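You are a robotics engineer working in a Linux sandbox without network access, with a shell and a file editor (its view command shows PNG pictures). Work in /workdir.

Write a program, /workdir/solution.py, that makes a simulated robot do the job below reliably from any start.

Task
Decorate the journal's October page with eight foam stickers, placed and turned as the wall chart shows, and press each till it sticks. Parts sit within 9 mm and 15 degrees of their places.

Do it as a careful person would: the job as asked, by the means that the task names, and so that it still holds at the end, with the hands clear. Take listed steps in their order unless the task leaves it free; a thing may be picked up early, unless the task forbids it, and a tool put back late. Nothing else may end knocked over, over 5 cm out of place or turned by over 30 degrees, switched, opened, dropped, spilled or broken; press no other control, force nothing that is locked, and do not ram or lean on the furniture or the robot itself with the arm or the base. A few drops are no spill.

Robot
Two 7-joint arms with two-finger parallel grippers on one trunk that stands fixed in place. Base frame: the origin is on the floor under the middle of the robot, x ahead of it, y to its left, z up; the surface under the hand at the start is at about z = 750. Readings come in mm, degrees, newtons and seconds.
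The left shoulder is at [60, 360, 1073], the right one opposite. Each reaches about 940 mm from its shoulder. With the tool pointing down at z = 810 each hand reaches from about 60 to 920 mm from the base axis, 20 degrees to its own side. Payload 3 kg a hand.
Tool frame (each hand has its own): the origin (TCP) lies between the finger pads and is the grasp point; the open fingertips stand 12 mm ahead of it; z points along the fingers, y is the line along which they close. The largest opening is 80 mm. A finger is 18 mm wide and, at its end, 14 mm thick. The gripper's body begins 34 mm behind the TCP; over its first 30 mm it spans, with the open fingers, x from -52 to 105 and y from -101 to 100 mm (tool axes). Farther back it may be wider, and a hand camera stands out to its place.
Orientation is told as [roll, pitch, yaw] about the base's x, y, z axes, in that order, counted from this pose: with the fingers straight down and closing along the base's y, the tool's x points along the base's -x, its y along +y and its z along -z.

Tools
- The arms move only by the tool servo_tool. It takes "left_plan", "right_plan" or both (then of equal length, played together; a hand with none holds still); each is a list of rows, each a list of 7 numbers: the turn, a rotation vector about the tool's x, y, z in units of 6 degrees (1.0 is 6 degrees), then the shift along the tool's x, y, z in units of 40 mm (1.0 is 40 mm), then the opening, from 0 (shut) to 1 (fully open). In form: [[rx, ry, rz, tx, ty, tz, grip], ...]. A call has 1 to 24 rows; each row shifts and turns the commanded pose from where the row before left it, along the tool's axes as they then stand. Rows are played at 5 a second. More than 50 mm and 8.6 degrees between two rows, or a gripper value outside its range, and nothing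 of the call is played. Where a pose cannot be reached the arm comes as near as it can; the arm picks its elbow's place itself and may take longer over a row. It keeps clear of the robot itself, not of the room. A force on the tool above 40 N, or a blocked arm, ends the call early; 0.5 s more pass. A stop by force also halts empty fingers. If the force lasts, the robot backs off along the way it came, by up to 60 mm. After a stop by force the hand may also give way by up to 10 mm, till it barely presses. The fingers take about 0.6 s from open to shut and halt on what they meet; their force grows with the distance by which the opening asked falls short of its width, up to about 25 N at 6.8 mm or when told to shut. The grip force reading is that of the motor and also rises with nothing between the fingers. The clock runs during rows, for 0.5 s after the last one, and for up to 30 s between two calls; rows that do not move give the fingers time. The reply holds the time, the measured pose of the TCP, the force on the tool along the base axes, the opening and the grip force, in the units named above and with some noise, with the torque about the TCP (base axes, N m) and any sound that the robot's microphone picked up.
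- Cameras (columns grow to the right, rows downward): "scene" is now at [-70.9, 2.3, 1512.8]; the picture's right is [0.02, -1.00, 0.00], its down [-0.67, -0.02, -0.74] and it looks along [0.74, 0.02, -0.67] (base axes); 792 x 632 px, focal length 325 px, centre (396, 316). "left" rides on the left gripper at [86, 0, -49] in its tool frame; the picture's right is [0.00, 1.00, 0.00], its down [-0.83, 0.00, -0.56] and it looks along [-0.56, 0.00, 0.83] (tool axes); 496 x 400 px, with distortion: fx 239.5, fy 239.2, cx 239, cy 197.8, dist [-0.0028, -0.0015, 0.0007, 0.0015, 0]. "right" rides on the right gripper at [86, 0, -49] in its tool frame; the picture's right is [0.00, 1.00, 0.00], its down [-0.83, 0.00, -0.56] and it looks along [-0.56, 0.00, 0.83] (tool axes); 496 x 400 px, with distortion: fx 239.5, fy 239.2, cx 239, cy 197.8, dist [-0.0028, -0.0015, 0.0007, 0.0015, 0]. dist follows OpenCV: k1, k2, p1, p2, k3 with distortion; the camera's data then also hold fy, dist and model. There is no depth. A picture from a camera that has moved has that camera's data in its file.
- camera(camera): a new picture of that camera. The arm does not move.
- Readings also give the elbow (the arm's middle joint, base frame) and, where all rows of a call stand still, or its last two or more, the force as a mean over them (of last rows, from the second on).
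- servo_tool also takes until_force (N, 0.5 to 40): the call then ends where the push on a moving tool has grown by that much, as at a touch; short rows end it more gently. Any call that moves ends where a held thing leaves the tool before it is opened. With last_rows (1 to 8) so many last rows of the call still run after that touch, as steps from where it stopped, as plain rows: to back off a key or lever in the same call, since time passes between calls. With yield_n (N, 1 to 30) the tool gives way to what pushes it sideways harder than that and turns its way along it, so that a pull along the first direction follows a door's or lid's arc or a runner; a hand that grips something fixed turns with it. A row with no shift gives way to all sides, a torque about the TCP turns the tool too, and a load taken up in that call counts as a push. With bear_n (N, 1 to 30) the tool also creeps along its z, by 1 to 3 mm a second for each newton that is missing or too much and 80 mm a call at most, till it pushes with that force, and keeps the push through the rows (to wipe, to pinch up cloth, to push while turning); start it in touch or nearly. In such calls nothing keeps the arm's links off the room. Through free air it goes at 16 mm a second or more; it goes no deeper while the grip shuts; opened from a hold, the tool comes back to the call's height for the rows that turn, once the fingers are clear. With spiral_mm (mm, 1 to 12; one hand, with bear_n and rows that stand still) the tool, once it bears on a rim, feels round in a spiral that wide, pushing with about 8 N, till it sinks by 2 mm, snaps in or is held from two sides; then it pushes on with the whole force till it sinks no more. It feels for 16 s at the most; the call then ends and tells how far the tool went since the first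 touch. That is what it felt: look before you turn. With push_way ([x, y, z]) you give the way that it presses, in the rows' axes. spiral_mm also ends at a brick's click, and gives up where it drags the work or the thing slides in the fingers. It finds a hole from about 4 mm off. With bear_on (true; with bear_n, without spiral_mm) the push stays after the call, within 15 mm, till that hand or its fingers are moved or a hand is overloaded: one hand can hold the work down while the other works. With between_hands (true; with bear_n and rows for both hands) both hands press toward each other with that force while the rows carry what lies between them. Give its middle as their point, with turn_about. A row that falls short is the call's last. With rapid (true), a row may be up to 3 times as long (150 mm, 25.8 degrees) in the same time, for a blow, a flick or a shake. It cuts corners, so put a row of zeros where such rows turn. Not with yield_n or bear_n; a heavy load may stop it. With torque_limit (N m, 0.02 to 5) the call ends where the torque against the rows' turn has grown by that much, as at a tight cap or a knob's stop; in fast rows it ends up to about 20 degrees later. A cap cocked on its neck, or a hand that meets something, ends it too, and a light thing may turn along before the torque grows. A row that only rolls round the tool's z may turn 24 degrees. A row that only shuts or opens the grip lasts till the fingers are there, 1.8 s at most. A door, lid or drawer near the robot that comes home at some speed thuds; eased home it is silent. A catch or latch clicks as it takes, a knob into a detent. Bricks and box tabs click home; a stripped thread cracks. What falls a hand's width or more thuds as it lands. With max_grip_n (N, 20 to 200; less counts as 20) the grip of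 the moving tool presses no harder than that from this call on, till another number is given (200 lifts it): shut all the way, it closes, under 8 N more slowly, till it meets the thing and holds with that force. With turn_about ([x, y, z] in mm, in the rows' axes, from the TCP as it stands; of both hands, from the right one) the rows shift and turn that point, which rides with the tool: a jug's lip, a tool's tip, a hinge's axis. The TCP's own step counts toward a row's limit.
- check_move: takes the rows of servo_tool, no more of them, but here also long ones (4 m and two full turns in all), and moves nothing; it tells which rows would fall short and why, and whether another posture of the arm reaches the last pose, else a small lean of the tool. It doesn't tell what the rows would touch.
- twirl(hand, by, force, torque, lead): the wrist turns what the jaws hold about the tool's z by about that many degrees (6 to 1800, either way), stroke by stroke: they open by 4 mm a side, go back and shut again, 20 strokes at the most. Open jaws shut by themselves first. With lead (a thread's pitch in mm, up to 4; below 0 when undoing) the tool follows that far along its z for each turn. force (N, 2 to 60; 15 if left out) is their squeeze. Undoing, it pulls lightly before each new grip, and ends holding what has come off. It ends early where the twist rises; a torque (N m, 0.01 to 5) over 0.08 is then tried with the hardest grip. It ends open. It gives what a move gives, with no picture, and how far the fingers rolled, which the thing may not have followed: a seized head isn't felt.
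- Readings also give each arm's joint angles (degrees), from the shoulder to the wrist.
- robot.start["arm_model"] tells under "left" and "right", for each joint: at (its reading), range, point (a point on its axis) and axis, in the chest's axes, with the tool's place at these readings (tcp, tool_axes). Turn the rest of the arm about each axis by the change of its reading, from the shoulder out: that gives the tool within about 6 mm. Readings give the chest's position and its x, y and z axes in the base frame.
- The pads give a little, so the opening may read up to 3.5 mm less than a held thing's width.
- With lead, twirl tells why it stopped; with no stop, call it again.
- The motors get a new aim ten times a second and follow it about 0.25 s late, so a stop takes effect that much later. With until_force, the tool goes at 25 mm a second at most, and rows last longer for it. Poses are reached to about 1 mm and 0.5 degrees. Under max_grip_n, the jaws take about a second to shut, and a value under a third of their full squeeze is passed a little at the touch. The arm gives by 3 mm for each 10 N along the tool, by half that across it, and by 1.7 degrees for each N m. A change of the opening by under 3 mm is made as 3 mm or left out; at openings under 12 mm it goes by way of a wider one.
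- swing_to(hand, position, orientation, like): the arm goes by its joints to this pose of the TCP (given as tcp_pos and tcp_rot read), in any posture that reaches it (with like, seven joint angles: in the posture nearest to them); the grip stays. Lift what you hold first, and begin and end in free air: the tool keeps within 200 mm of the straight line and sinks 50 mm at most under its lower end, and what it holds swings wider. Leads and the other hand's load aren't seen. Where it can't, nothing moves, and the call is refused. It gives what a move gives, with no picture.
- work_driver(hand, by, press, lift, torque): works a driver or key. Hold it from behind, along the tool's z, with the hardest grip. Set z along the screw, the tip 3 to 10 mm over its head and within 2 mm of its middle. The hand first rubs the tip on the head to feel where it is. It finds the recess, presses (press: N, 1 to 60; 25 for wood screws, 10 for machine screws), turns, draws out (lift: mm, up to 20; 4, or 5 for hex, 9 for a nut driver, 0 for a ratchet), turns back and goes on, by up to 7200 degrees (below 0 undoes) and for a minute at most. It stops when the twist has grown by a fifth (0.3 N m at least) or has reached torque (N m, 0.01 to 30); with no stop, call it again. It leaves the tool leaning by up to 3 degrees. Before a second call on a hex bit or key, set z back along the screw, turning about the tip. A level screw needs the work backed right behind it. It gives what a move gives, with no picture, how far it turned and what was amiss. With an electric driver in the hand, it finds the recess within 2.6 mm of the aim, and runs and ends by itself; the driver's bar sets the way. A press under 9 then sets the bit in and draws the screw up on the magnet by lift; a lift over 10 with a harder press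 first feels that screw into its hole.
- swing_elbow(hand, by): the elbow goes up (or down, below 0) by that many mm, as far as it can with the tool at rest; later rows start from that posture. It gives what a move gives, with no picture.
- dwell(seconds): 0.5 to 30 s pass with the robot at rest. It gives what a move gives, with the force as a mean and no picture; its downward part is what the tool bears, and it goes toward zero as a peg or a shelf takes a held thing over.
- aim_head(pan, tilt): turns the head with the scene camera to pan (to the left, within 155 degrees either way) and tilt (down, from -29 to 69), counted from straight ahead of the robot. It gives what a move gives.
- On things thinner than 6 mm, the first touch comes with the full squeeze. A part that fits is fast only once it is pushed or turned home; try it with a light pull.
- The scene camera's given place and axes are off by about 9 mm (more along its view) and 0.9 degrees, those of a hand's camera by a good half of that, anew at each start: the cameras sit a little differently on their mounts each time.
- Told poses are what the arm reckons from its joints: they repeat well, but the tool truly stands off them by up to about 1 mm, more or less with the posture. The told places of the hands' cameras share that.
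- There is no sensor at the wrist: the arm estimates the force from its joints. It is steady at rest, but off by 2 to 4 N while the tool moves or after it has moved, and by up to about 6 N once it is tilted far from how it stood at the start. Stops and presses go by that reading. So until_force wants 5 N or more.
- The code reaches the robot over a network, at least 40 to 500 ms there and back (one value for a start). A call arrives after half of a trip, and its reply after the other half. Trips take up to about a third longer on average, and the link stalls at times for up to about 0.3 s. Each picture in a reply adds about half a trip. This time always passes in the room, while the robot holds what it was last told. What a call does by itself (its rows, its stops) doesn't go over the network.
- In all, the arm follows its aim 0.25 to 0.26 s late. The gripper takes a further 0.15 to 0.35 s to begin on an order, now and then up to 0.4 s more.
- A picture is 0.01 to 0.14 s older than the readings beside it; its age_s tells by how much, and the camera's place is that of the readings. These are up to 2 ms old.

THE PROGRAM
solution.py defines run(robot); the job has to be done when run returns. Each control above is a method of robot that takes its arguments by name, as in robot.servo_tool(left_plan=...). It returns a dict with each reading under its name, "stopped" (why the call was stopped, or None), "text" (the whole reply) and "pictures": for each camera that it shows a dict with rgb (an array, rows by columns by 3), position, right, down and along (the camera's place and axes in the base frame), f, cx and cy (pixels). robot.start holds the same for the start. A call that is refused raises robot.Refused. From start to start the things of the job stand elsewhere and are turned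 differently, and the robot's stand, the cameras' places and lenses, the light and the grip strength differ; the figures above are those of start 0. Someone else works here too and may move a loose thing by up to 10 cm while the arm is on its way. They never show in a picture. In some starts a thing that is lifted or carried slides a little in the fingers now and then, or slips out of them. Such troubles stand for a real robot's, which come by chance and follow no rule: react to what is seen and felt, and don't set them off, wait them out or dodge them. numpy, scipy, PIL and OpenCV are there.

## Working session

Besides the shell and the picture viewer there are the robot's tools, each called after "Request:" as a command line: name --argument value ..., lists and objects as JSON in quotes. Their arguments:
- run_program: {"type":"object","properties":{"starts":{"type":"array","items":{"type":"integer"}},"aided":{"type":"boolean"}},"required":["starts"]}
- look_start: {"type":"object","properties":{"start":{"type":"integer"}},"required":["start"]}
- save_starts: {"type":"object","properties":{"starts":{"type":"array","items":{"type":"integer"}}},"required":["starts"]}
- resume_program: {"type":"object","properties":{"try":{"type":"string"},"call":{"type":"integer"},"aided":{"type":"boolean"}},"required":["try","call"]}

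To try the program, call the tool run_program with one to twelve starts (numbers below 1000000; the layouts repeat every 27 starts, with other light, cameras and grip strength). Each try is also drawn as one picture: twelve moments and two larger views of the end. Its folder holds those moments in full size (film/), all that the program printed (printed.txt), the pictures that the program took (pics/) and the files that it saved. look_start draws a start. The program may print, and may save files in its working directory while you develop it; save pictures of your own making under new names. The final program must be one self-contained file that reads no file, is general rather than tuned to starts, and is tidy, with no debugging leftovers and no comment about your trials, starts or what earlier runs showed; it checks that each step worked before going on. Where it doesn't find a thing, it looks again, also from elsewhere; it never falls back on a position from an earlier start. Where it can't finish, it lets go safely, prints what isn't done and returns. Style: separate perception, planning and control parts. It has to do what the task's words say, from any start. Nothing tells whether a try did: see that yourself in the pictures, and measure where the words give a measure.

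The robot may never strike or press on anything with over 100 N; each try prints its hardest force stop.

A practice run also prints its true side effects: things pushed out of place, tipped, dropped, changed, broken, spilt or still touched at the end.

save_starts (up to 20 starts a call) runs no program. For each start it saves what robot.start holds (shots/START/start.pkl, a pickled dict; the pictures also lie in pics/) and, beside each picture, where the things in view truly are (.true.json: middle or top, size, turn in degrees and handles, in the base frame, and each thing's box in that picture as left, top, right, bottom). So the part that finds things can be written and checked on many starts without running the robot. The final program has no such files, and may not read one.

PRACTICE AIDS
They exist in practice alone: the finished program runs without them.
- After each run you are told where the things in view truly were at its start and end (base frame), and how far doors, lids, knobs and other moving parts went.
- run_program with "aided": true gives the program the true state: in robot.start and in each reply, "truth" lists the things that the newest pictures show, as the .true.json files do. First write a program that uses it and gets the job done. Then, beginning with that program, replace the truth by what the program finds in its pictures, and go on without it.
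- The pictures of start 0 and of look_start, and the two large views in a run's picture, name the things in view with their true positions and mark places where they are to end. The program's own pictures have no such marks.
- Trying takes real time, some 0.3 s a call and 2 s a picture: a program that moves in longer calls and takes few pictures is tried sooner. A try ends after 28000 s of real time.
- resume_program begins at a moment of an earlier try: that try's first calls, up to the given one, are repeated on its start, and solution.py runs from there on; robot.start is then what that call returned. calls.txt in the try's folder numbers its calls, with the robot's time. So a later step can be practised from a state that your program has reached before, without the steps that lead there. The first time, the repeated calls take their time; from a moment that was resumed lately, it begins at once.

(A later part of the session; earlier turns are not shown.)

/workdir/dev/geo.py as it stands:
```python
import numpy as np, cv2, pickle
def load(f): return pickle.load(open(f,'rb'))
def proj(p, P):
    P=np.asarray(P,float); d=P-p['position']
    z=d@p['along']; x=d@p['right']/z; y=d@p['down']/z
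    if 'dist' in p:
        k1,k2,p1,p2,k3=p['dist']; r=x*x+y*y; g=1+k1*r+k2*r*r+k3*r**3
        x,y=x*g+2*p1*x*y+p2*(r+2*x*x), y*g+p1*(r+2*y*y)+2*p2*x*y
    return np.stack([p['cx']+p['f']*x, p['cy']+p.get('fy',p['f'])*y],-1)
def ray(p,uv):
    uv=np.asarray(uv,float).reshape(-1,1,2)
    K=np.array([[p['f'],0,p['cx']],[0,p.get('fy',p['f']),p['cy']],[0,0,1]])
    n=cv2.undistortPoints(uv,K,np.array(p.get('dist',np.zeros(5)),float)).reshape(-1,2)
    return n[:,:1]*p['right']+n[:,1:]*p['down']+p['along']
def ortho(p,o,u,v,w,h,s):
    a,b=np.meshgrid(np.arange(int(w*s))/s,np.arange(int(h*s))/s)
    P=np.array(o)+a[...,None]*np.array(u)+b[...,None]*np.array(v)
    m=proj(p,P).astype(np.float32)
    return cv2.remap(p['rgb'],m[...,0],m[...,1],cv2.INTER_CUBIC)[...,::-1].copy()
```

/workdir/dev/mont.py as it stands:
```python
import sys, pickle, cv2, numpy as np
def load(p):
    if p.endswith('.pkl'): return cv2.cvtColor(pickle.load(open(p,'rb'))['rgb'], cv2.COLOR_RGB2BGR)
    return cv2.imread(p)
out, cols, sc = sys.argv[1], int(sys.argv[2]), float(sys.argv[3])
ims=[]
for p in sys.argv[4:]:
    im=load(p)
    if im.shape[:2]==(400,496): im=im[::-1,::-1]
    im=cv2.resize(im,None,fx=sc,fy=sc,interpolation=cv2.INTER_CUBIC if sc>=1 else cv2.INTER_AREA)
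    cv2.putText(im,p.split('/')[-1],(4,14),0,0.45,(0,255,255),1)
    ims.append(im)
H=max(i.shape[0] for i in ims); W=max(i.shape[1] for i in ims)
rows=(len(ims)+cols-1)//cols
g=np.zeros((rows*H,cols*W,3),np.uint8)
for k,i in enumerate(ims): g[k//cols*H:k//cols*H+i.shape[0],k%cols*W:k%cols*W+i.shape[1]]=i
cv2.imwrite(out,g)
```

```bash
cd /workdir; ls runs/010_start0 runs/010_start0/pics | head -80; cat runs/010_start0/printed.txt | head -60; cat shots/0/pics/000_scene.true.json | head -c 5000
```

```text
runs/010_start0:
calls.txt
chartA.pkl
chartB.pkl
chartC.pkl
film
film.png
hoverA.pkl
hoverB.pkl
pageL.pkl
pics
printed.txt
rackA.pkl
rackB.pkl
rackC.pkl
scene.pkl
shutL.pkl
shutR.pkl
solution.py
surveyL.pkl
surveyR.pkl

runs/010_start0/pics:
000_left.json
000_left.png
000_right.json
000_right.png
000_scene.json
000_scene.png
003_left.json
003_left.png
004_right.json
004_right.png
005_scene.json
005_scene.png
007_left.json
007_left.png
009_left.json
009_left.png
012_left.json
012_left.png
014_left.json
014_left.png
019_left.json
019_left.png
024_right.json
024_right.png
026_right.json
026_right.png
028_right.json
028_right.png
034_right.json
034_right.png
037_right.json
037_right.png
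039_right.json
039_right.png
{"time_s": 0.0, "things": [{"name": "foam ice cream sticker", "centre": [848.0, -97.0, 780.0], "size": [43.0, 47.0, 4.0], "yaw": -99.0, "tilt": 0, "foot_top_z": [778.0, 782.0], "box": [422, 294, 434, 303]}, {"name": "foam donut sticker", "centre": [730.0, -22.0, 780.0], "size": [32.0, 31.0, 4.0], "yaw": -99.0, "tilt": 0, "foot_top_z": [778.0, 782.0], "box": [402, 317, 412, 324]}, {"name": "foam ice lolly sticker", "centre": [789.0, -31.0, 780.0], "size": [30.0, 33.0, 4.0], "yaw": -99.0, "tilt": 0, "foot_top_z": [778.0, 782.0], "box": [405, 306, 414, 313]}, {"name": "foam macaron sticker", "centre": [856.0, -41.0, 780.0], "size": [24.0, 43.0, 4.0], "yaw": -99.0, "tilt": 0, "foot_top_z": [778.0, 782.0], "box": [409, 293, 416, 301]}, {"name": "foam cupcake sticker", "centre": [713.0, -133.0, 780.0], "size": [26.0, 30.0, 4.0], "yaw": -99.0, "tilt": 0, "foot_top_z": [778.0, 782.0], "box": [437, 321, 445, 329]}, {"name": "foam cheesecake sticker", "centre": [781.0, -86.0, 780.0], "size": [28.0, 28.0, 4.0], "yaw": -99.0, "tilt": 0, "foot_top_z": [778.0, 782.0], "box": [422, 309, 430, 314]}, {"name": "foam chocolate cake sticker", "centre": [772.0, -142.0, 780.0], "size": [31.0, 24.0, 4.0], "yaw": -99.0, "tilt": 0, "foot_top_z": [778.0, 782.0], "box": [438, 311, 447, 316]}, {"name": "foam strawberry sticker", "centre": [721.0, -78.0, 780.0], "size": [24.0, 30.0, 4.0], "yaw": -99.0, "tilt": 0, "foot_top_z": [778.0, 782.0], "box": [420, 320, 427, 327]}, {"name": "thermal printer design dial", "centre": [629.0, -252.0, 807.0], "handles": [[629.0, -252.0, 808.0]], "moves": "turns", "axis": [0.0, 0.0, -1.0], "pivot": [629.0, -252.0, 802.0], "now": -0.0, "shut_open": [-45.0, 45.0], "box": [480, 335, 487, 342]}, {"name": "print key", "centre": [627.0, -280.0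, 802.0], "handles": [[627.0, -280.0, 804.0]], "moves": "slides", "axis": [0.0, 0.0, -1.0], "now": -0.0, "shut_open": [0.0, 2.0]}, {"name": "thermal printer power switch", "centre": [625.0, -299.0, 805.0], "handles": [[625.0, -299.0, 806.0]], "moves": "slides", "axis": [0.0, -1.0, 0.0], "now": 0.0, "shut_open": [0.0, 10.0]}, {"name": "thermal printer lid", "centre": [699.0, -280.0, 805.0], "handles": [[666.0, -280.0, 806.0]], "moves": "turns", "axis": [0.0, 1.0, 0.0], "pivot": [728.0, -280.0, 803.0], "now": -0.0, "shut_open": [0.0, 105.0], "box": [473, 317, 505, 331]}, {"name": "thermal printer", "centre": [642.0, -280.0, 778.0], "size": [104.0, 172.0, 57.0], "yaw": -90.0, "tilt": 0, "foot_top_z": [750.0, 807.0], "box": [468, 317, 510, 370]}, {"name": "magenta gel pen cap", "centre": [658.0, 103.0, 885.0], "size": [14.0, 12.0, 32.0], "yaw": 67.0, "tilt": 9, "foot_top_z": [868.0, 903.0], "box": [363, 305, 368, 315]}, {"name": "pink highlighter cap", "centre": [675.0, 135.0, 866.0], "size": [19.0, 17.0, 32.0], "yaw": 77.0, "tilt": 10, "foot_top_z": [848.0, 884.0], "box": [352, 306, 360, 317]}, {"name": "grey fineliner cap", "centre": [704.0, 147.0, 879.0], "size": [13.0, 11.0, 32.0], "yaw": 170.0, "tilt": 10, "foot_top_z": [863.0, 896.0], "box": [350, 296, 355, 306]}]}
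```

```bash
cd /workdir; d=runs/010_start0; python dev/mont.py view/a.png 4 0.95 $d/{surveyL,surveyR,chartA,chartB,chartC,shutL,pageL,rackA,rackB,hoverA,rackC,hoverB}.pkl; python - <<'E'
import pickle
p=pickle.load(open('runs/010_start2/pageL.pkl','rb'))
for t in p['truth']: print(t)
p=pickle.load(open('runs/010_start2/surveyL.pkl','rb'))
for t in p['truth']: print({k:v for k,v in t.items() if k!='box'})
E
```

```text
{'name': 'foam ice cream sticker', 'centre': [832.0, -176.0, 780.0], 'size': [43.0, 47.0, 4.0], 'yaw': -91.0, 'tilt': 0, 'foot_top_z': [778.0, 782.0]}
{'name': 'foam donut sticker', 'centre': [705.0, -117.0, 780.0], 'size': [32.0, 31.0, 4.0], 'yaw': -91.0, 'tilt': 0, 'foot_top_z': [778.0, 782.0]}
{'name': 'foam ice lolly sticker', 'centre': [765.0, -118.0, 780.0], 'size': [30.0, 33.0, 4.0], 'yaw': -91.0, 'tilt': 0, 'foot_top_z': [778.0, 782.0]}
{'name': 'foam macaron sticker', 'centre': [833.0, -120.0, 780.0], 'size': [24.0, 43.0, 4.0], 'yaw': -91.0, 'tilt': 0, 'foot_top_z': [778.0, 782.0]}
{'name': 'foam cupcake sticker', 'centre': [702.0, -228.0, 780.0], 'size': [26.0, 30.0, 4.0], 'yaw': -91.0, 'tilt': 0, 'foot_top_z': [778.0, 782.0]}
{'name': 'foam cheesecake sticker', 'centre': [763.0, -174.0, 780.0], 'size': [28.0, 28.0, 4.0], 'yaw': -91.0, 'tilt': 0, 'foot_top_z': [778.0, 782.0]}
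{'name': 'foam chocolate cake sticker', 'centre': [762.0, -230.0, 780.0], 'size': [31.0, 24.0, 4.0], 'yaw': -91.0, 'tilt': 0, 'foot_top_z': [778.0, 782.0]}
{'name': 'foam strawberry sticker', 'centre': [703.0, -172.0, 780.0], 'size': [24.0, 30.0, 4.0], 'yaw': -91.0, 'tilt': 0, 'foot_top_z': [778.0, 782.0]}
{'name': 'october page', 'centre': [605.0, 129.0, 757.0], 'handles': [[530.0, 60.0, 757.0]], 'moves': 'turns', 'axis': [-1.0, 0.0, 0.0], 'pivot': [605.0, 200.0, 757.0], 'now': -0.0, 'shut_open': [0.0, 178.0]}
{'name': 'blank page', 'centre': [605.0, 129.0, 756.0], 'handles': [[530.0, 60.0, 756.0]], 'moves': 'turns', 'axis': [-1.0, 0.0, 0.0], 'pivot': [605.0, 200.0, 757.0], 'now': -0.0, 'shut_open': [0.0, 178.0]}
{'name': 'tracker page', 'centre': [606.0, 205.0, 761.0], 'moves': 'turns', 'axis': [1.0, 0.0, 0.0], 'pivot': [605.0, 200.0, 757.0], 'now': -0.3, 'shut_open': [0.0, 124.0]}
{'name': 'bullet journal', 'centre': [605.0, 130.0, 753.0], 'size': [140.0, 210.0, 6.0], 'yaw': -90.0, 'tilt': 0, 'foot_top_z': [750.0, 756.0]}
{'name': 'tracker page fold', 'centre': [606.0, 217.0, 764.0], 'moves': 'turns', 'axis': [1.0, 0.0, 0.0], 'pivot': [605.0, 208.0, 763.0], 'now': 0.0, 'shut_open': [0.0, 60.0]}
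{'name': 'tracker page fold', 'centre': [606.0, 241.0, 766.0], 'moves': 'turns', 'axis': [1.0, 0.0, 0.0], 'pivot': [605.0, 226.0, 766.0], 'now': -0.6, 'shut_open': [0.0, 60.0]}
{'name': 'striped planet sticker', 'centre': [521.0, 229.0, 766.0], 'size': [24.0, 25.0, 0.0], 'yaw': -90.0, 'tilt': 3, 'foot_top_z': [766.0, 767.0]}
{'name': 'slim teal star sticker', 'centre': [540.0, 243.0, 766.0], 'size': [13.0, 15.0, 0.0], 'yaw': -90.0, 'tilt': 2, 'foot_top_z': [766.0, 767.0]}
{'name': 'foam ice cream sticker', 'centre': [832.0, -176.0, 780.0], 'size': [43.0, 47.0, 4.0], 'yaw': -91.0, 'tilt': 0, 'foot_top_z': [778.0, 782.0]}
{'name': 'foam donut sticker', 'centre': [705.0, -117.0, 780.0], 'size': [32.0, 31.0, 4.0], 'yaw': -91.0, 'tilt': 0, 'foot_top_z': [778.0, 782.0]}
{'name': 'foam ice lolly sticker', 'centre': [765.0, -118.0, 780.0], 'size': [30.0, 33.0, 4.0], 'yaw': -91.0, 'tilt': 0, 'foot_top_z': [778.0, 782.0]}
{'name': 'foam macaron sticker', 'centre': [833.0, -120.0, 780.0], 'size': [24.0, 43.0, 4.0], 'yaw': -91.0, 'tilt': 0, 'foot_top_z': [778.0, 782.0]}
{'name': 'foam cupcake sticker', 'centre': [702.0, -228.0, 780.0], 'size': [26.0, 30.0, 4.0], 'yaw': -91.0, 'tilt': 0, 'foot_top_z': [778.0, 782.0]}
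{'name': 'foam cheesecake sticker', 'centre': [763.0, -174.0, 780.0], 'size': [28.0, 28.0, 4.0], 'yaw': -91.0, 'tilt': 0, 'foot_top_z': [778.0, 782.0]}
{'name': 'foam chocolate cake sticker', 'centre': [762.0, -230.0, 780.0], 'size': [31.0, 24.0, 4.0], 'yaw': -91.0, 'tilt': 0, 'foot_top_z': [778.0, 782.0]}
{'name': 'foam strawberry sticker', 'centre': [703.0, -172.0, 780.0], 'size': [24.0, 30.0, 4.0], 'yaw': -91.0, 'tilt': 0, 'foot_top_z': [778.0, 782.0]}
{'name': 'coral sunburst sticker', 'centre': [519.0, 255.0, 766.0], 'size': [15.0, 16.0, 0.0], 'yaw': -90.0, 'tilt': 4, 'foot_top_z': [765.0, 766.0]}
{'name': 'striped planet sticker', 'centre': [521.0, 229.0, 766.0], 'size': [24.0, 25.0, 0.0], 'yaw': -90.0, 'tilt': 3, 'foot_top_z': [766.0, 767.0]}
{'name': 'slim teal star sticker', 'centre': [540.0, 243.0, 766.0], 'size': [13.0, 15.0, 0.0], 'yaw': -90.0, 'tilt': 2, 'foot_top_z': [766.0, 767.0]}
{'name': 'black fineliner cap', 'centre': [669.0, -21.0, 879.0], 'size': [13.0, 11.0, 32.0], 'yaw': 64.0, 'tilt': 10, 'foot_top_z': [862.0, 896.0]}
{'name': 'blue fineliner cap', 'centre': [693.0, -32.0, 879.0], 'size': [13.0, 11.0, 32.0], 'yaw': 82.0, 'tilt': 10, 'foot_top_z': [863.0, 896.0]}
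{'name': 'magenta gel pen cap', 'centre': [658.0, 3.0, 885.0], 'size': [14.0, 12.0, 32.0], 'yaw': 67.0, 'tilt': 9, 'foot_top_z': [868.0, 903.0]}
{'name': 'pencil', 'centre': [560.0, -200.0, 754.0], 'size': [172.0, 8.0, 8.0], 'yaw': -12.0, 'tilt': 0, 'foot_top_z': [750.0, 758.0]}
{'name': 'tracker page fold', 'centre': [606.0, 241.0, 766.0], 'moves': 'turns', 'axis': [1.0, 0.0, 0.0], 'pivot': [605.0, 226.0, 766.0], 'now': -0.6, 'shut_open': [0.0, 60.0]}
```

View /workdir/view/a.png

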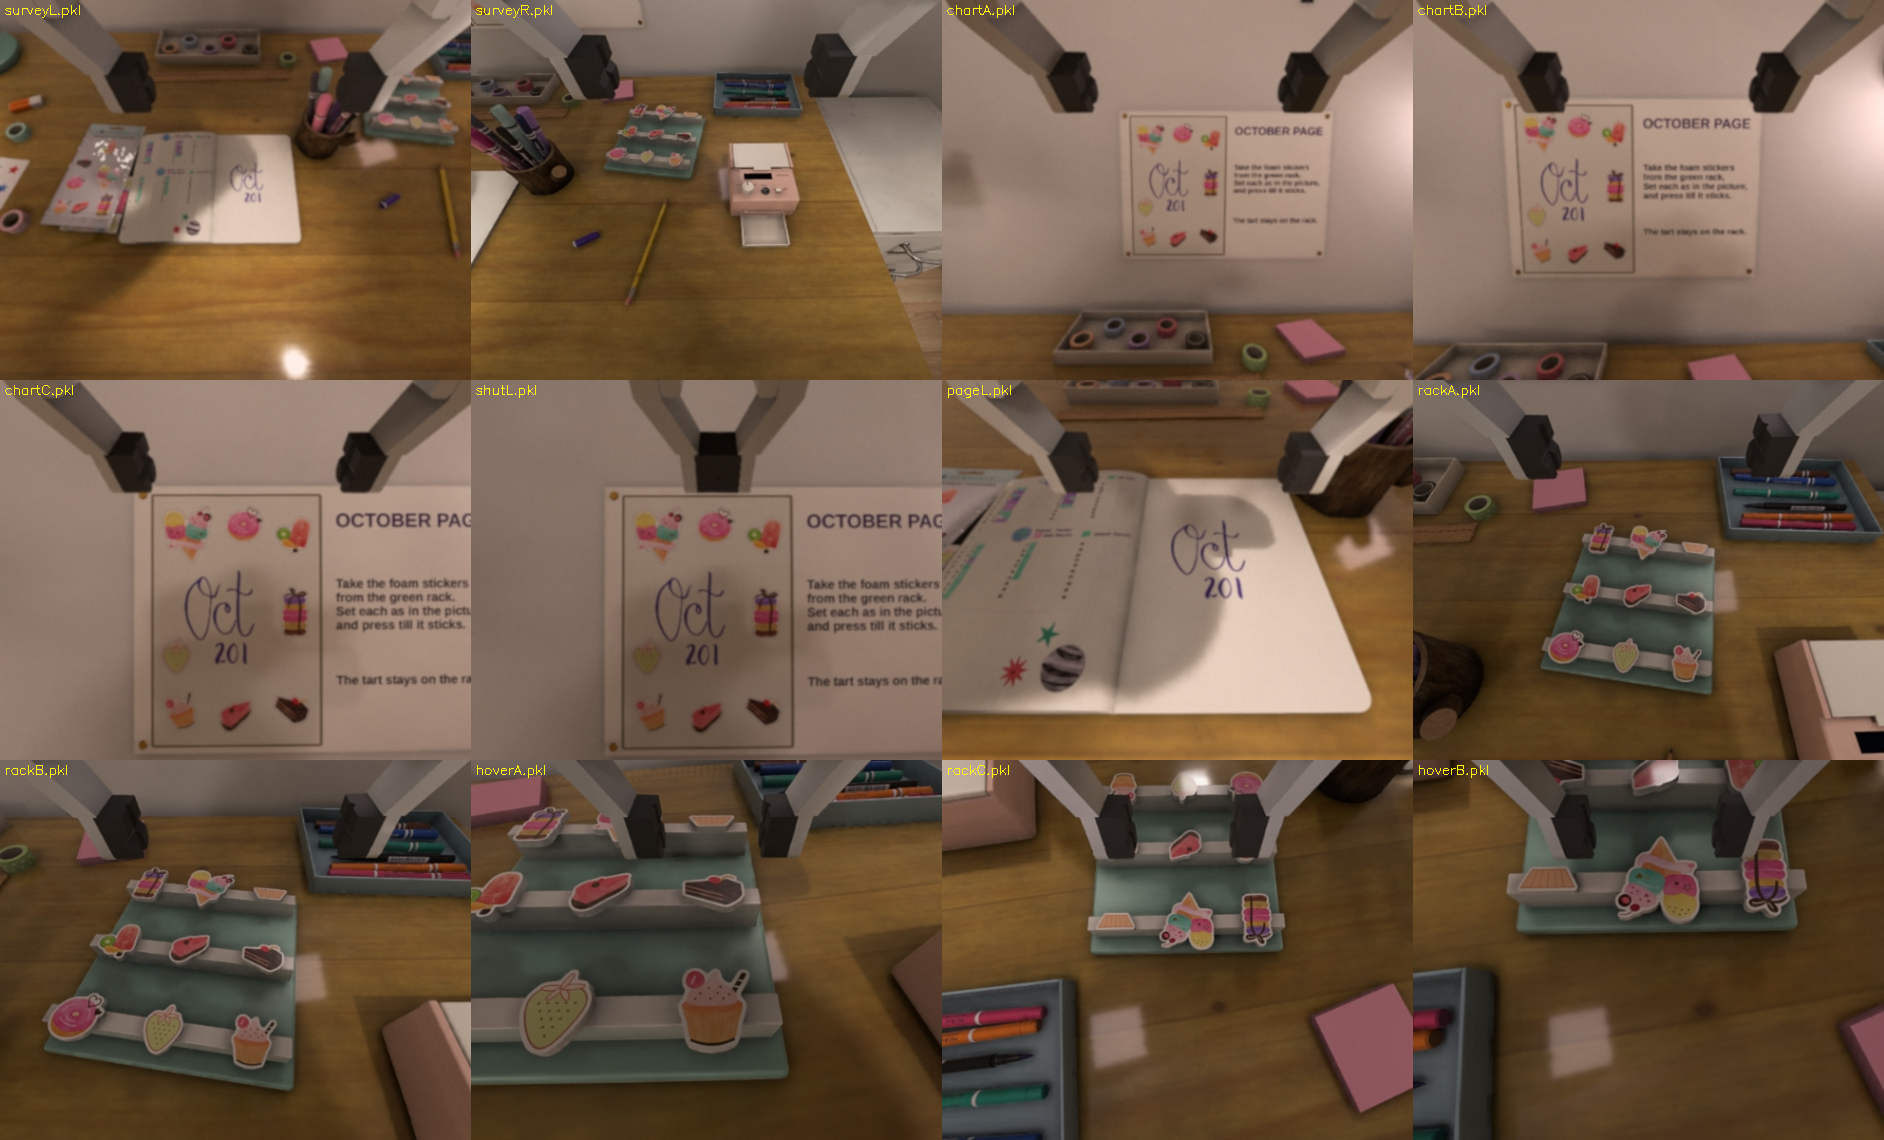

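View /workdir/start0/pics/000_scene.png

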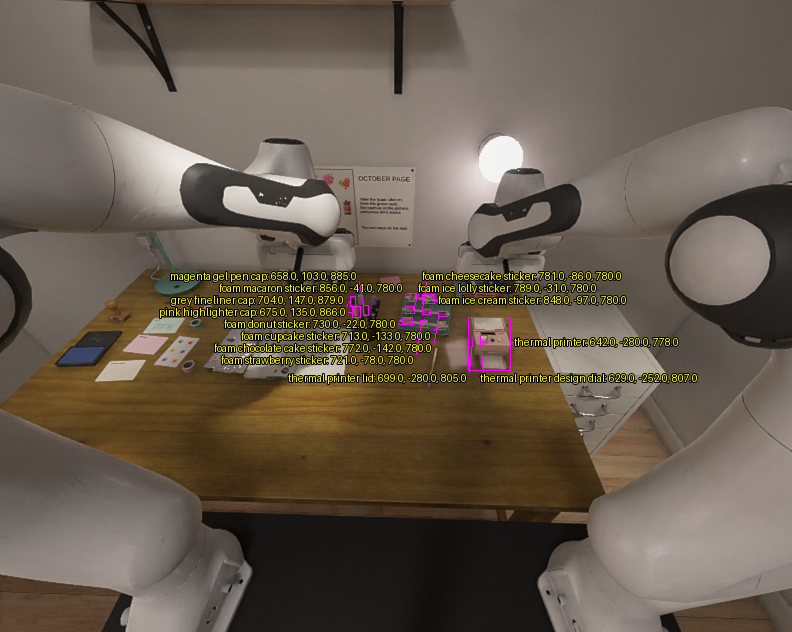

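```bash
cd /workdir; f=""; for s in 2 3 6 8 9 10 14 19 21 24 28; do f="$f runs/010_start$s/chartC.pkl runs/010_start$s/rackB.pkl"; done; python dev/mont.py view/a.png 6 0.66 $f; f=""; for s in 2 3 6 8 9 10 14 19 21 24 28; do f="$f runs/010_start$s/surveyL.pkl runs/010_start$s/pageL.pkl"; done; python dev/mont.py view/b.png 6 0.66 $f
```

```text
(no output)
```

View /workdir/view/a.png

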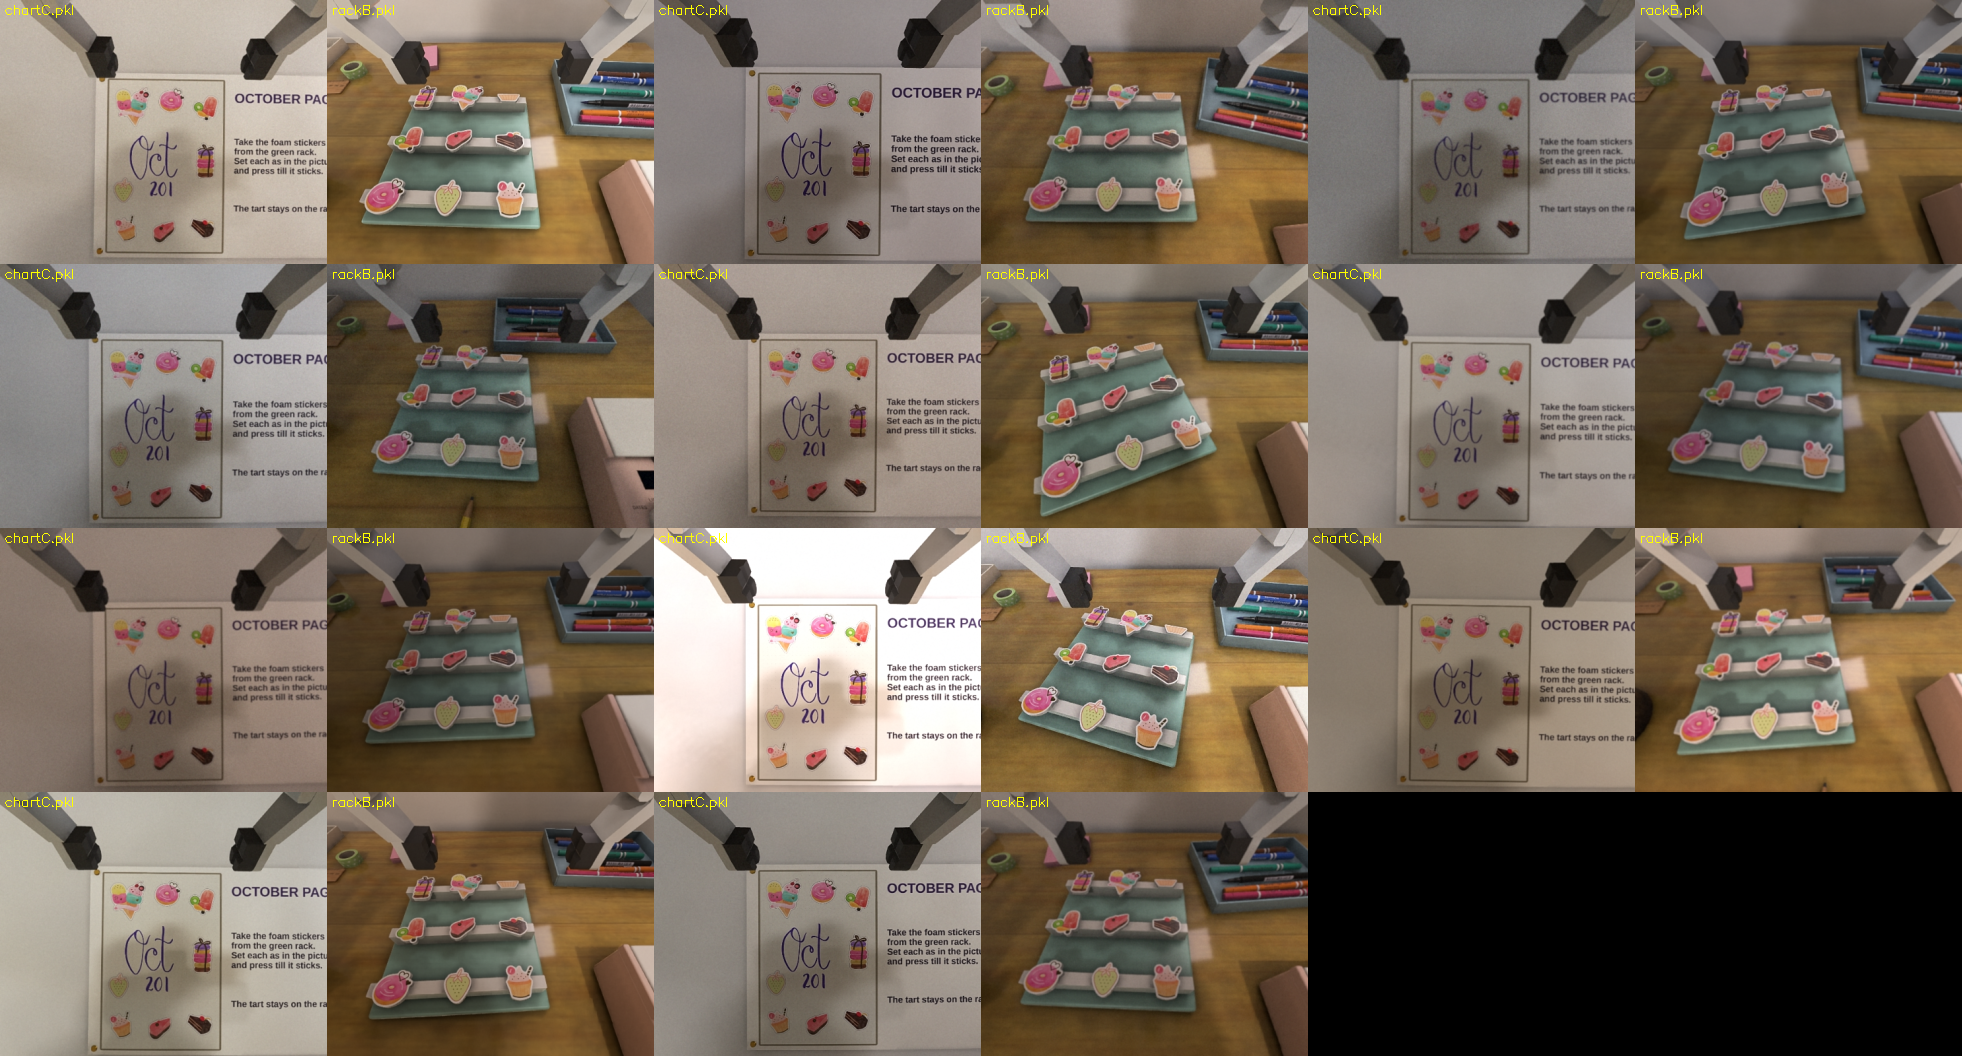

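View /workdir/view/b.png

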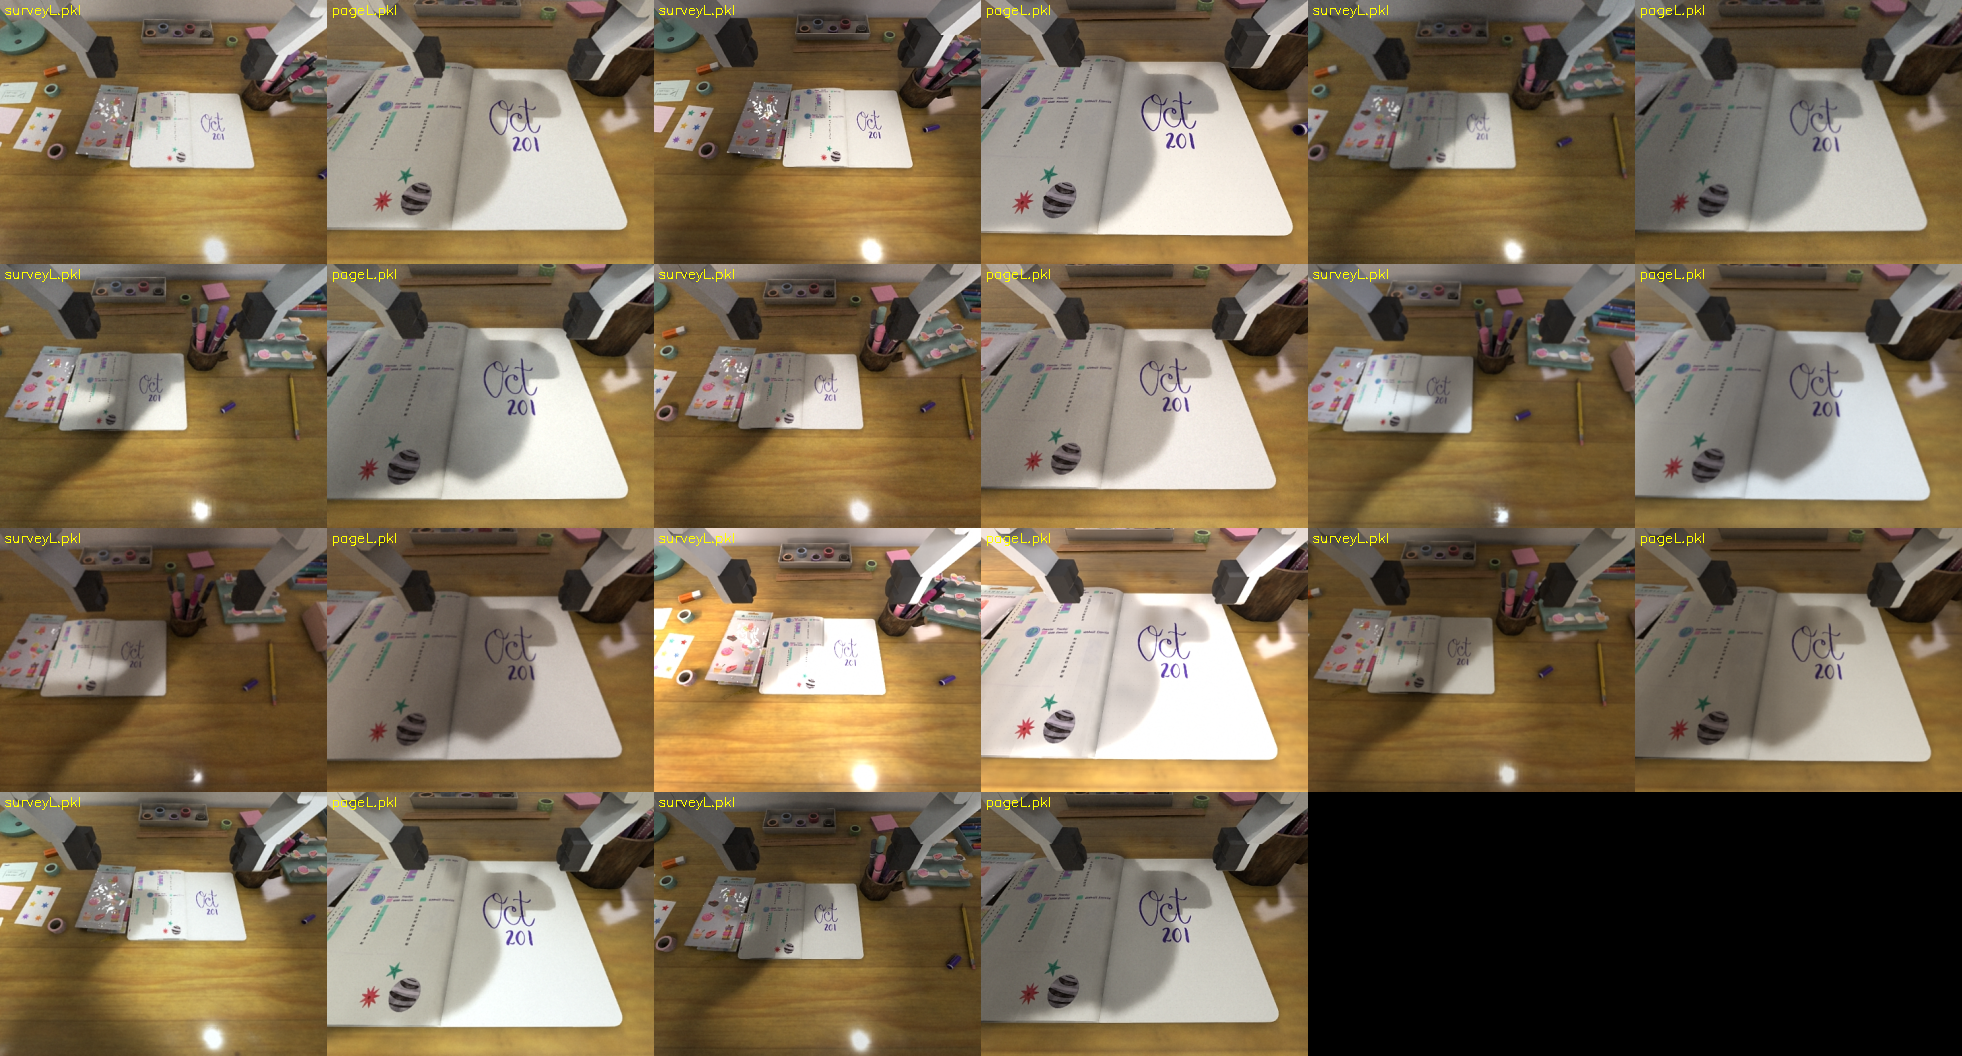

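```bash
cd /workdir; python - <<'E'
import sys; sys.path.insert(0,'dev')
from geo import *
ims=[]
for s in (0,2,21,19):
    p=load(f'runs/010_start{s}/chartA.pkl'); a=p['rgb'][::-1,::-1][:140,40:460].astype(np.float32)
    a=(np.clip(a/np.percentile(a,80),0,1)**0.6*255).astype(np.uint8)
    ims.append(cv2.resize(a[...,::-1],None,fx=2.3,fy=2.3,interpolation=cv2.INTER_CUBIC))
    print({k:(np.round(v,4) if k not in('model',) else v) for k,v in p.items() if k in('f','fy','cx','cy','dist','age_s')}, p['last']['left_grip_width'])
cv2.imwrite('view/a.png',np.vstack([np.hstack(ims[:2]),np.hstack(ims[2:])]))
E
ls runs/009_start0/*.pkl runs/006_start0/*.pkl; cat dev/e5.py
python - <<'E'
import json,glob
zs=set()
for f in glob.glob('/workdir/shots/*/pics/*.true.json'):
    for t in json.load(open(f))['things']:
        if 'foam' in t['name'] or 'pot' in t['name'] or 'rack' in t['name'] or 'lamp' in t['name']: zs.add((t['name'] if 'foam' not in t['name'] else 'foam',t['centre'][2],tuple(t.get('size',[])) if 'foam' not in t['name'] else ()))
print(zs)
E
```

```text
{'f': np.float64(239.5), 'cx': np.float64(239.0), 'cy': np.float64(197.8), 'fy': np.float64(239.2), 'dist': array([-0.0028, -0.0015,  0.0007,  0.0015,  0.    ]), 'age_s': np.float64(0.118)} 80.0
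{'f': np.float64(239.5), 'cx': np.float64(239.0), 'cy': np.float64(197.8), 'fy': np.float64(239.2), 'dist': array([-0.0028, -0.0015,  0.0007,  0.0015,  0.    ]), 'age_s': np.float64(0.107)} 80.0
{'f': np.float64(239.5), 'cx': np.float64(239.0), 'cy': np.float64(197.8), 'fy': np.float64(239.2), 'dist': array([-0.0028, -0.0015,  0.0007,  0.0015,  0.    ]), 'age_s': np.float64(0.041)} 80.1
{'f': np.float64(239.5), 'cx': np.float64(239.0), 'cy': np.float64(197.8), 'fy': np.float64(239.2), 'dist': array([-0.0028, -0.0015,  0.0007,  0.0015,  0.    ]), 'age_s': np.float64(0.034)} 80.0
runs/006_start0/cheesecake_down.pkl
runs/006_start0/cheesecake_end.pkl
runs/006_start0/cheesecake_grip.pkl
runs/006_start0/cheesecake_lift.pkl
runs/006_start0/cheesecake_over.pkl
runs/006_start0/cheesecake_pre.pkl
runs/006_start0/cheesecake_pressed.pkl
runs/006_start0/cheesecake_pulled.pkl
runs/006_start0/cupcake_down.pkl
runs/006_start0/cupcake_end.pkl
runs/006_start0/cupcake_grip.pkl
runs/006_start0/cupcake_lift.pkl
runs/006_start0/cupcake_over.pkl
runs/006_start0/cupcake_pre.pkl
runs/006_start0/cupcake_pressed.pkl
runs/006_start0/cupcake_pulled.pkl
runs/006_start0/strawberry_down.pkl
runs/006_start0/strawberry_end.pkl
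runs/006_start0/strawberry_grip.pkl
runs/006_start0/strawberry_lift.pkl
runs/006_start0/strawberry_over.pkl
runs/006_start0/strawberry_pre.pkl
runs/006_start0/strawberry_pressed.pkl
runs/006_start0/strawberry_pulled.pkl
runs/009_start0/hand1.pkl
runs/009_start0/hand2.pkl
runs/009_start0/hand3.pkl
def run(robot):
    x = X(robot); h = 'right'
    x.quiet = True
    x.move('left', [450, 330, 1000], rpy(0, 0, 0))
    x.move('right', [440, -100, 1000], rpy(0, 0, 0), grip=0.4)
    x.move('left', [440, 100, 1080], rpy(0, -56, -90), hold=2); x.snap('left', 'hand1')
    x.move('right', [440, -100, 1000], rpy(0, 0, 90), hold=2); x.snap('left', 'hand2')
    x.move('right', [440, -100, 1000], rpy(0, 0, 175), hold=2); x.snap('left', 'hand3')
    x.move('left', [450, 400, 1000], rpy(0, 0, 0))
    x.quiet = False
    x.move(h, [440, -200, 850], rpy(0, 0, 90), grip=0.4)
    x.move(h, [440, -200, 850], rpy(0, 0, 0))
    for yaw, tilts in [(0, [0, -10, -20, -30, -38, -45]), (180, [0, 15, 30, 45, 55, 62])]:
        if yaw: x.move(h, [440, -200, 850], rpy(0, 0, 0)); x.move(h, [440, -200, 850], rpy(0, 0, 90))
        for a in tilts:
            x.quiet = True
            x.move(h, [560, -330, 800], rpy(0, a, yaw), hold=3) if False else None
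            x.move(h, [450, -230, 815 if abs(a) > 32 else 772], rpy(0, a, yaw), hold=3)
            x.rel(h, [0, 0, -60], step=2.5, until_force=6)
            L = x.last
            print(yaw, a, L[h + '_tcp_pos'], L[h + '_tcp_rot'], L[h + '_wrist_force'], L[h + '_torque'], L[h + '_joint angles'], bool(L['stopped']), L.get("right joints allow a turn about the tool's z of"))
            x.move(h, [450, -230, 830])
{('foam', 780.0, ()), ('tracker page fold', 763.0, ()), ('tracker page fold', 764.0, ()), ('tracker page', 761.0, ()), ('tracker page fold', 766.0, ())}
```

View /workdir/view/a.png

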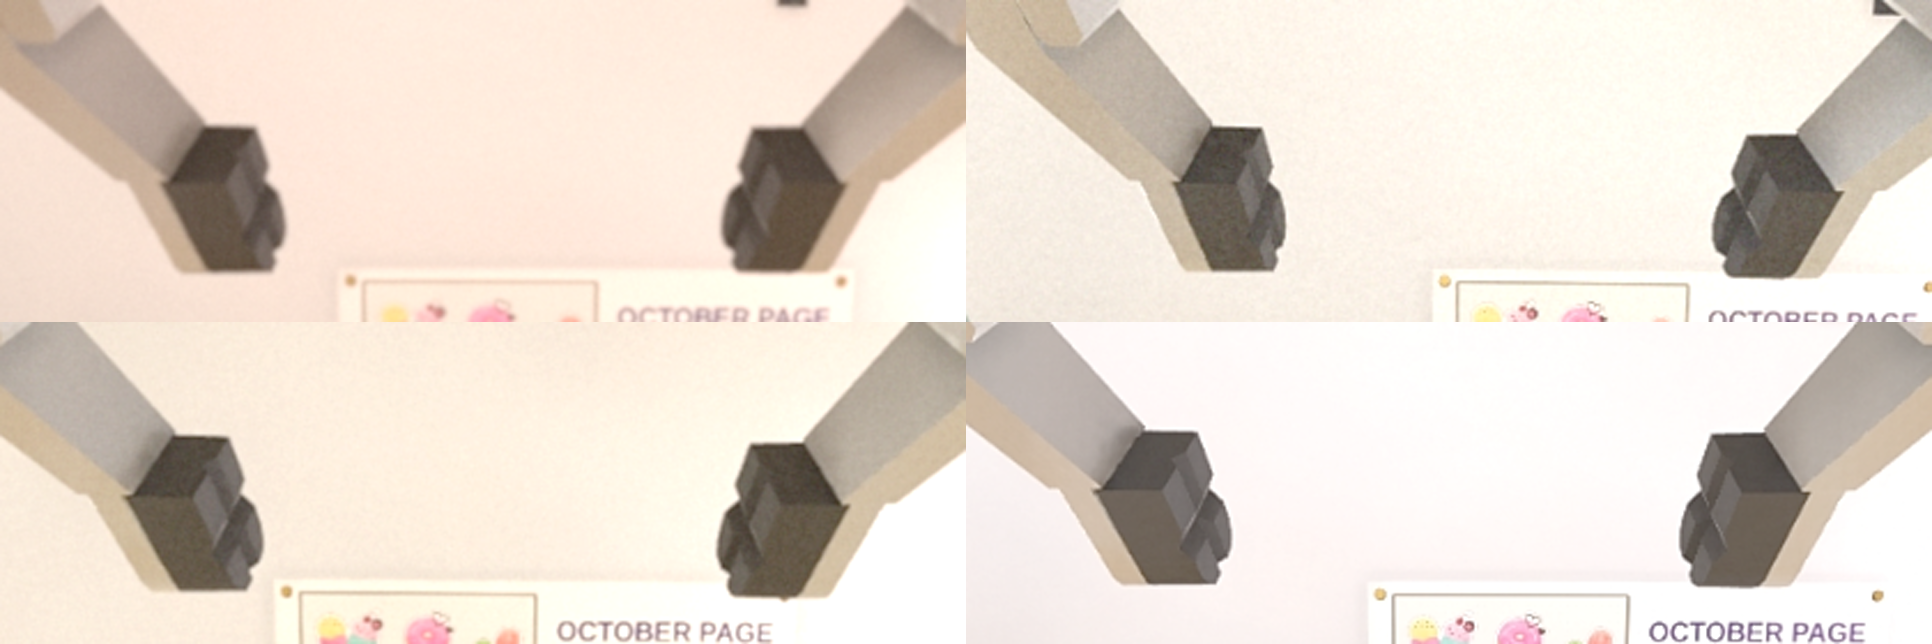

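```bash
mkdir -p /workdir/parts; cd /workdir; cat > dev/t_chart0.py <<'E'
import sys; sys.path.insert(0,'dev')
from geo import *
from scipy import ndimage as ndi
STARTS=(0,2,3,6,8,9,10,14,19,21,24,28)
def quads(p):
    grey=cv2.GaussianBlur(np.log(p['rgb'].mean(2,dtype=np.float32)+8),(0,0),0.8)
    ridge=cv2.morphologyEx(grey,cv2.MORPH_BLACKHAT,np.ones((7,7),np.uint8))
    for level in (0.2,0.14,0.1,0.07,0.05):
        holes,_=cv2.findContours((ridge<level).astype(np.uint8),cv2.RETR_LIST,cv2.CHAIN_APPROX_SIMPLE)
        for c in holes:
            a=cv2.contourArea(c)
            if a<2500 or a>100000: continue
            hull=cv2.convexHull(c)
            q=cv2.approxPolyDP(hull,0.03*cv2.arcLength(hull,True),True)
            if len(q)==4 and a>0.85*cv2.contourArea(hull):
                yield level,q[:,0].astype(float),ridge
def sharpen(q,ridge):
    lines=[]
    for a,b in zip(q,np.roll(q,-1,0)):
        d=(b-a)/np.linalg.norm(b-a); n=np.array([-d[1],d[0]])
        base=a+np.linspace(0.08,0.92,40)[:,None]*(b-a); off=np.arange(-5,5.01,0.25)
        P=base[:,None]+off[None,:,None]*n
        v=ndi.map_coordinates(ridge,[P[...,1],P[...,0]],order=1)
        w=np.clip(v-0.5*v.max(1,keepdims=True),1e-9,None)
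        pts=base+((w*off).sum(1)/w.sum(1))[:,None]*n
        vx,vy,x,y=cv2.fitLine(pts.astype(np.float32),cv2.DIST_HUBER,0.3,0.01,0.01).ravel()
        lines.append(np.cross([x,y,1],[x+vx,y+vy,1]))
    c=np.array([np.cross(lines[i-1],lines[i]) for i in range(4)])
    return c[:,:2]/c[:,2:]
def tri(ps,qs):
    out=[]
    for k in range(4):
        A=np.zeros((3,3));b=np.zeros(3)
        for p,q in zip(ps,qs):
            d=ray(p,q[k])[0]; d/=np.linalg.norm(d); M=np.eye(3)-np.outer(d,d); A+=M; b+=M@p['position']
        out.append(np.linalg.solve(A,b))
    return np.array(out)
if __name__=='__main__':
  ims=[]
  for s in STARTS:
    ps=[];qs=[];lv=[]
    for n in 'ABC':
        p=load(f'runs/010_start{s}/chart{n}.pkl')
        got=None
        for level,q,ridge in quads(p):
            q=sharpen(q,ridge); r=ray(p,q); r=r/r[:,:1]
            o=np.argsort(-r[:,2]); o=np.r_[o[:2][np.argsort(-r[o[:2],1])],o[2:][np.argsort(r[o[2:],1])]]
            q=q[o]; r=r[o]; asp=np.linalg.norm(r[0]-r[3])/np.linalg.norm(r[0]-r[1])
            if abs(asp-1.5)<0.15: got=q; lv.append((n,level,round(asp,3))); break
        if got is not None: ps.append(p); qs.append(got)
    C=tri(ps,qs)
    print(s,lv,np.round(C.mean(0),1),np.round(np.linalg.norm(C-np.roll(C,-1,0),axis=1),1))
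    H=cv2.getPerspectiveTransform(np.float32([[0,0],[280,0],[280,420],[0,420]]),qs[-1].astype(np.float32))
    im=cv2.warpPerspective(ps[-1]['rgb'],H,(280,420),flags=cv2.INTER_CUBIC|cv2.WARP_INVERSE_MAP)
    np.save(f'view/chart{s}.npy',im)
    ims.append(np.clip(im/np.median(im,(0,1))*215,0,255).astype(np.uint8)[...,::-1])
  cv2.imwrite('view/a.png',np.vstack([np.hstack(ims[:6]),np.hstack(ims[6:])]))
E
python dev/t_chart0.py
```

```text
0 [('A', 0.07, np.float64(1.493)), ('C', 0.2, np.float64(1.499))] [1064.4  264.9 1005.3] [185.3 279.7 190.8 283.3]
2 [('A', 0.14, np.float64(1.496))] [ 472.2  308.4 1052. ] [519.4 285.7 155.  132.7]
3 [('A', 0.2, np.float64(1.479)), ('B', 0.2, np.float64(1.485)), ('C', 0.2, np.float64(1.484))] [1053.8  158.6 1015.6] [188.  279.8 186.7 277.8]
6 [('A', 0.1, np.float64(1.492)), ('C', 0.2, np.float64(1.491))] [1064.6  267.8 1007.8] [185.7 279.8 189.2 280.5]
8 [('A', 0.14, np.float64(1.481)), ('C', 0.2, np.float64(1.472))] [1062.6  317.5 1017.1] [196.7 279.2 184.9 283. ]
9 [('A', 0.14, np.float64(1.486)), ('C', 0.2, np.float64(1.475))] [1068.5  261.6 1016.5] [190.1 282.1 186.6 277.6]
10 [('A', 0.1, np.float64(1.496)), ('C', 0.2, np.float64(1.498))] [1063.8  367.4 1008.6] [189.3 282.2 188.6 281.2]Traceback (most recent call last):
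  File "/workdir/dev/t_chart0.py", line 51, in <module>
    C=tri(ps,qs)
  File "/workdir/dev/t_chart0.py", line 36, in tri
    out.append(np.linalg.solve(A,b))
               ~~~~~~~~~~~~~~~^^^^^
    r = gufunc(a, b, signature=signature)
    raise LinAlgError("Singular matrix")
numpy.linalg.LinAlgError: Singular matrix
```

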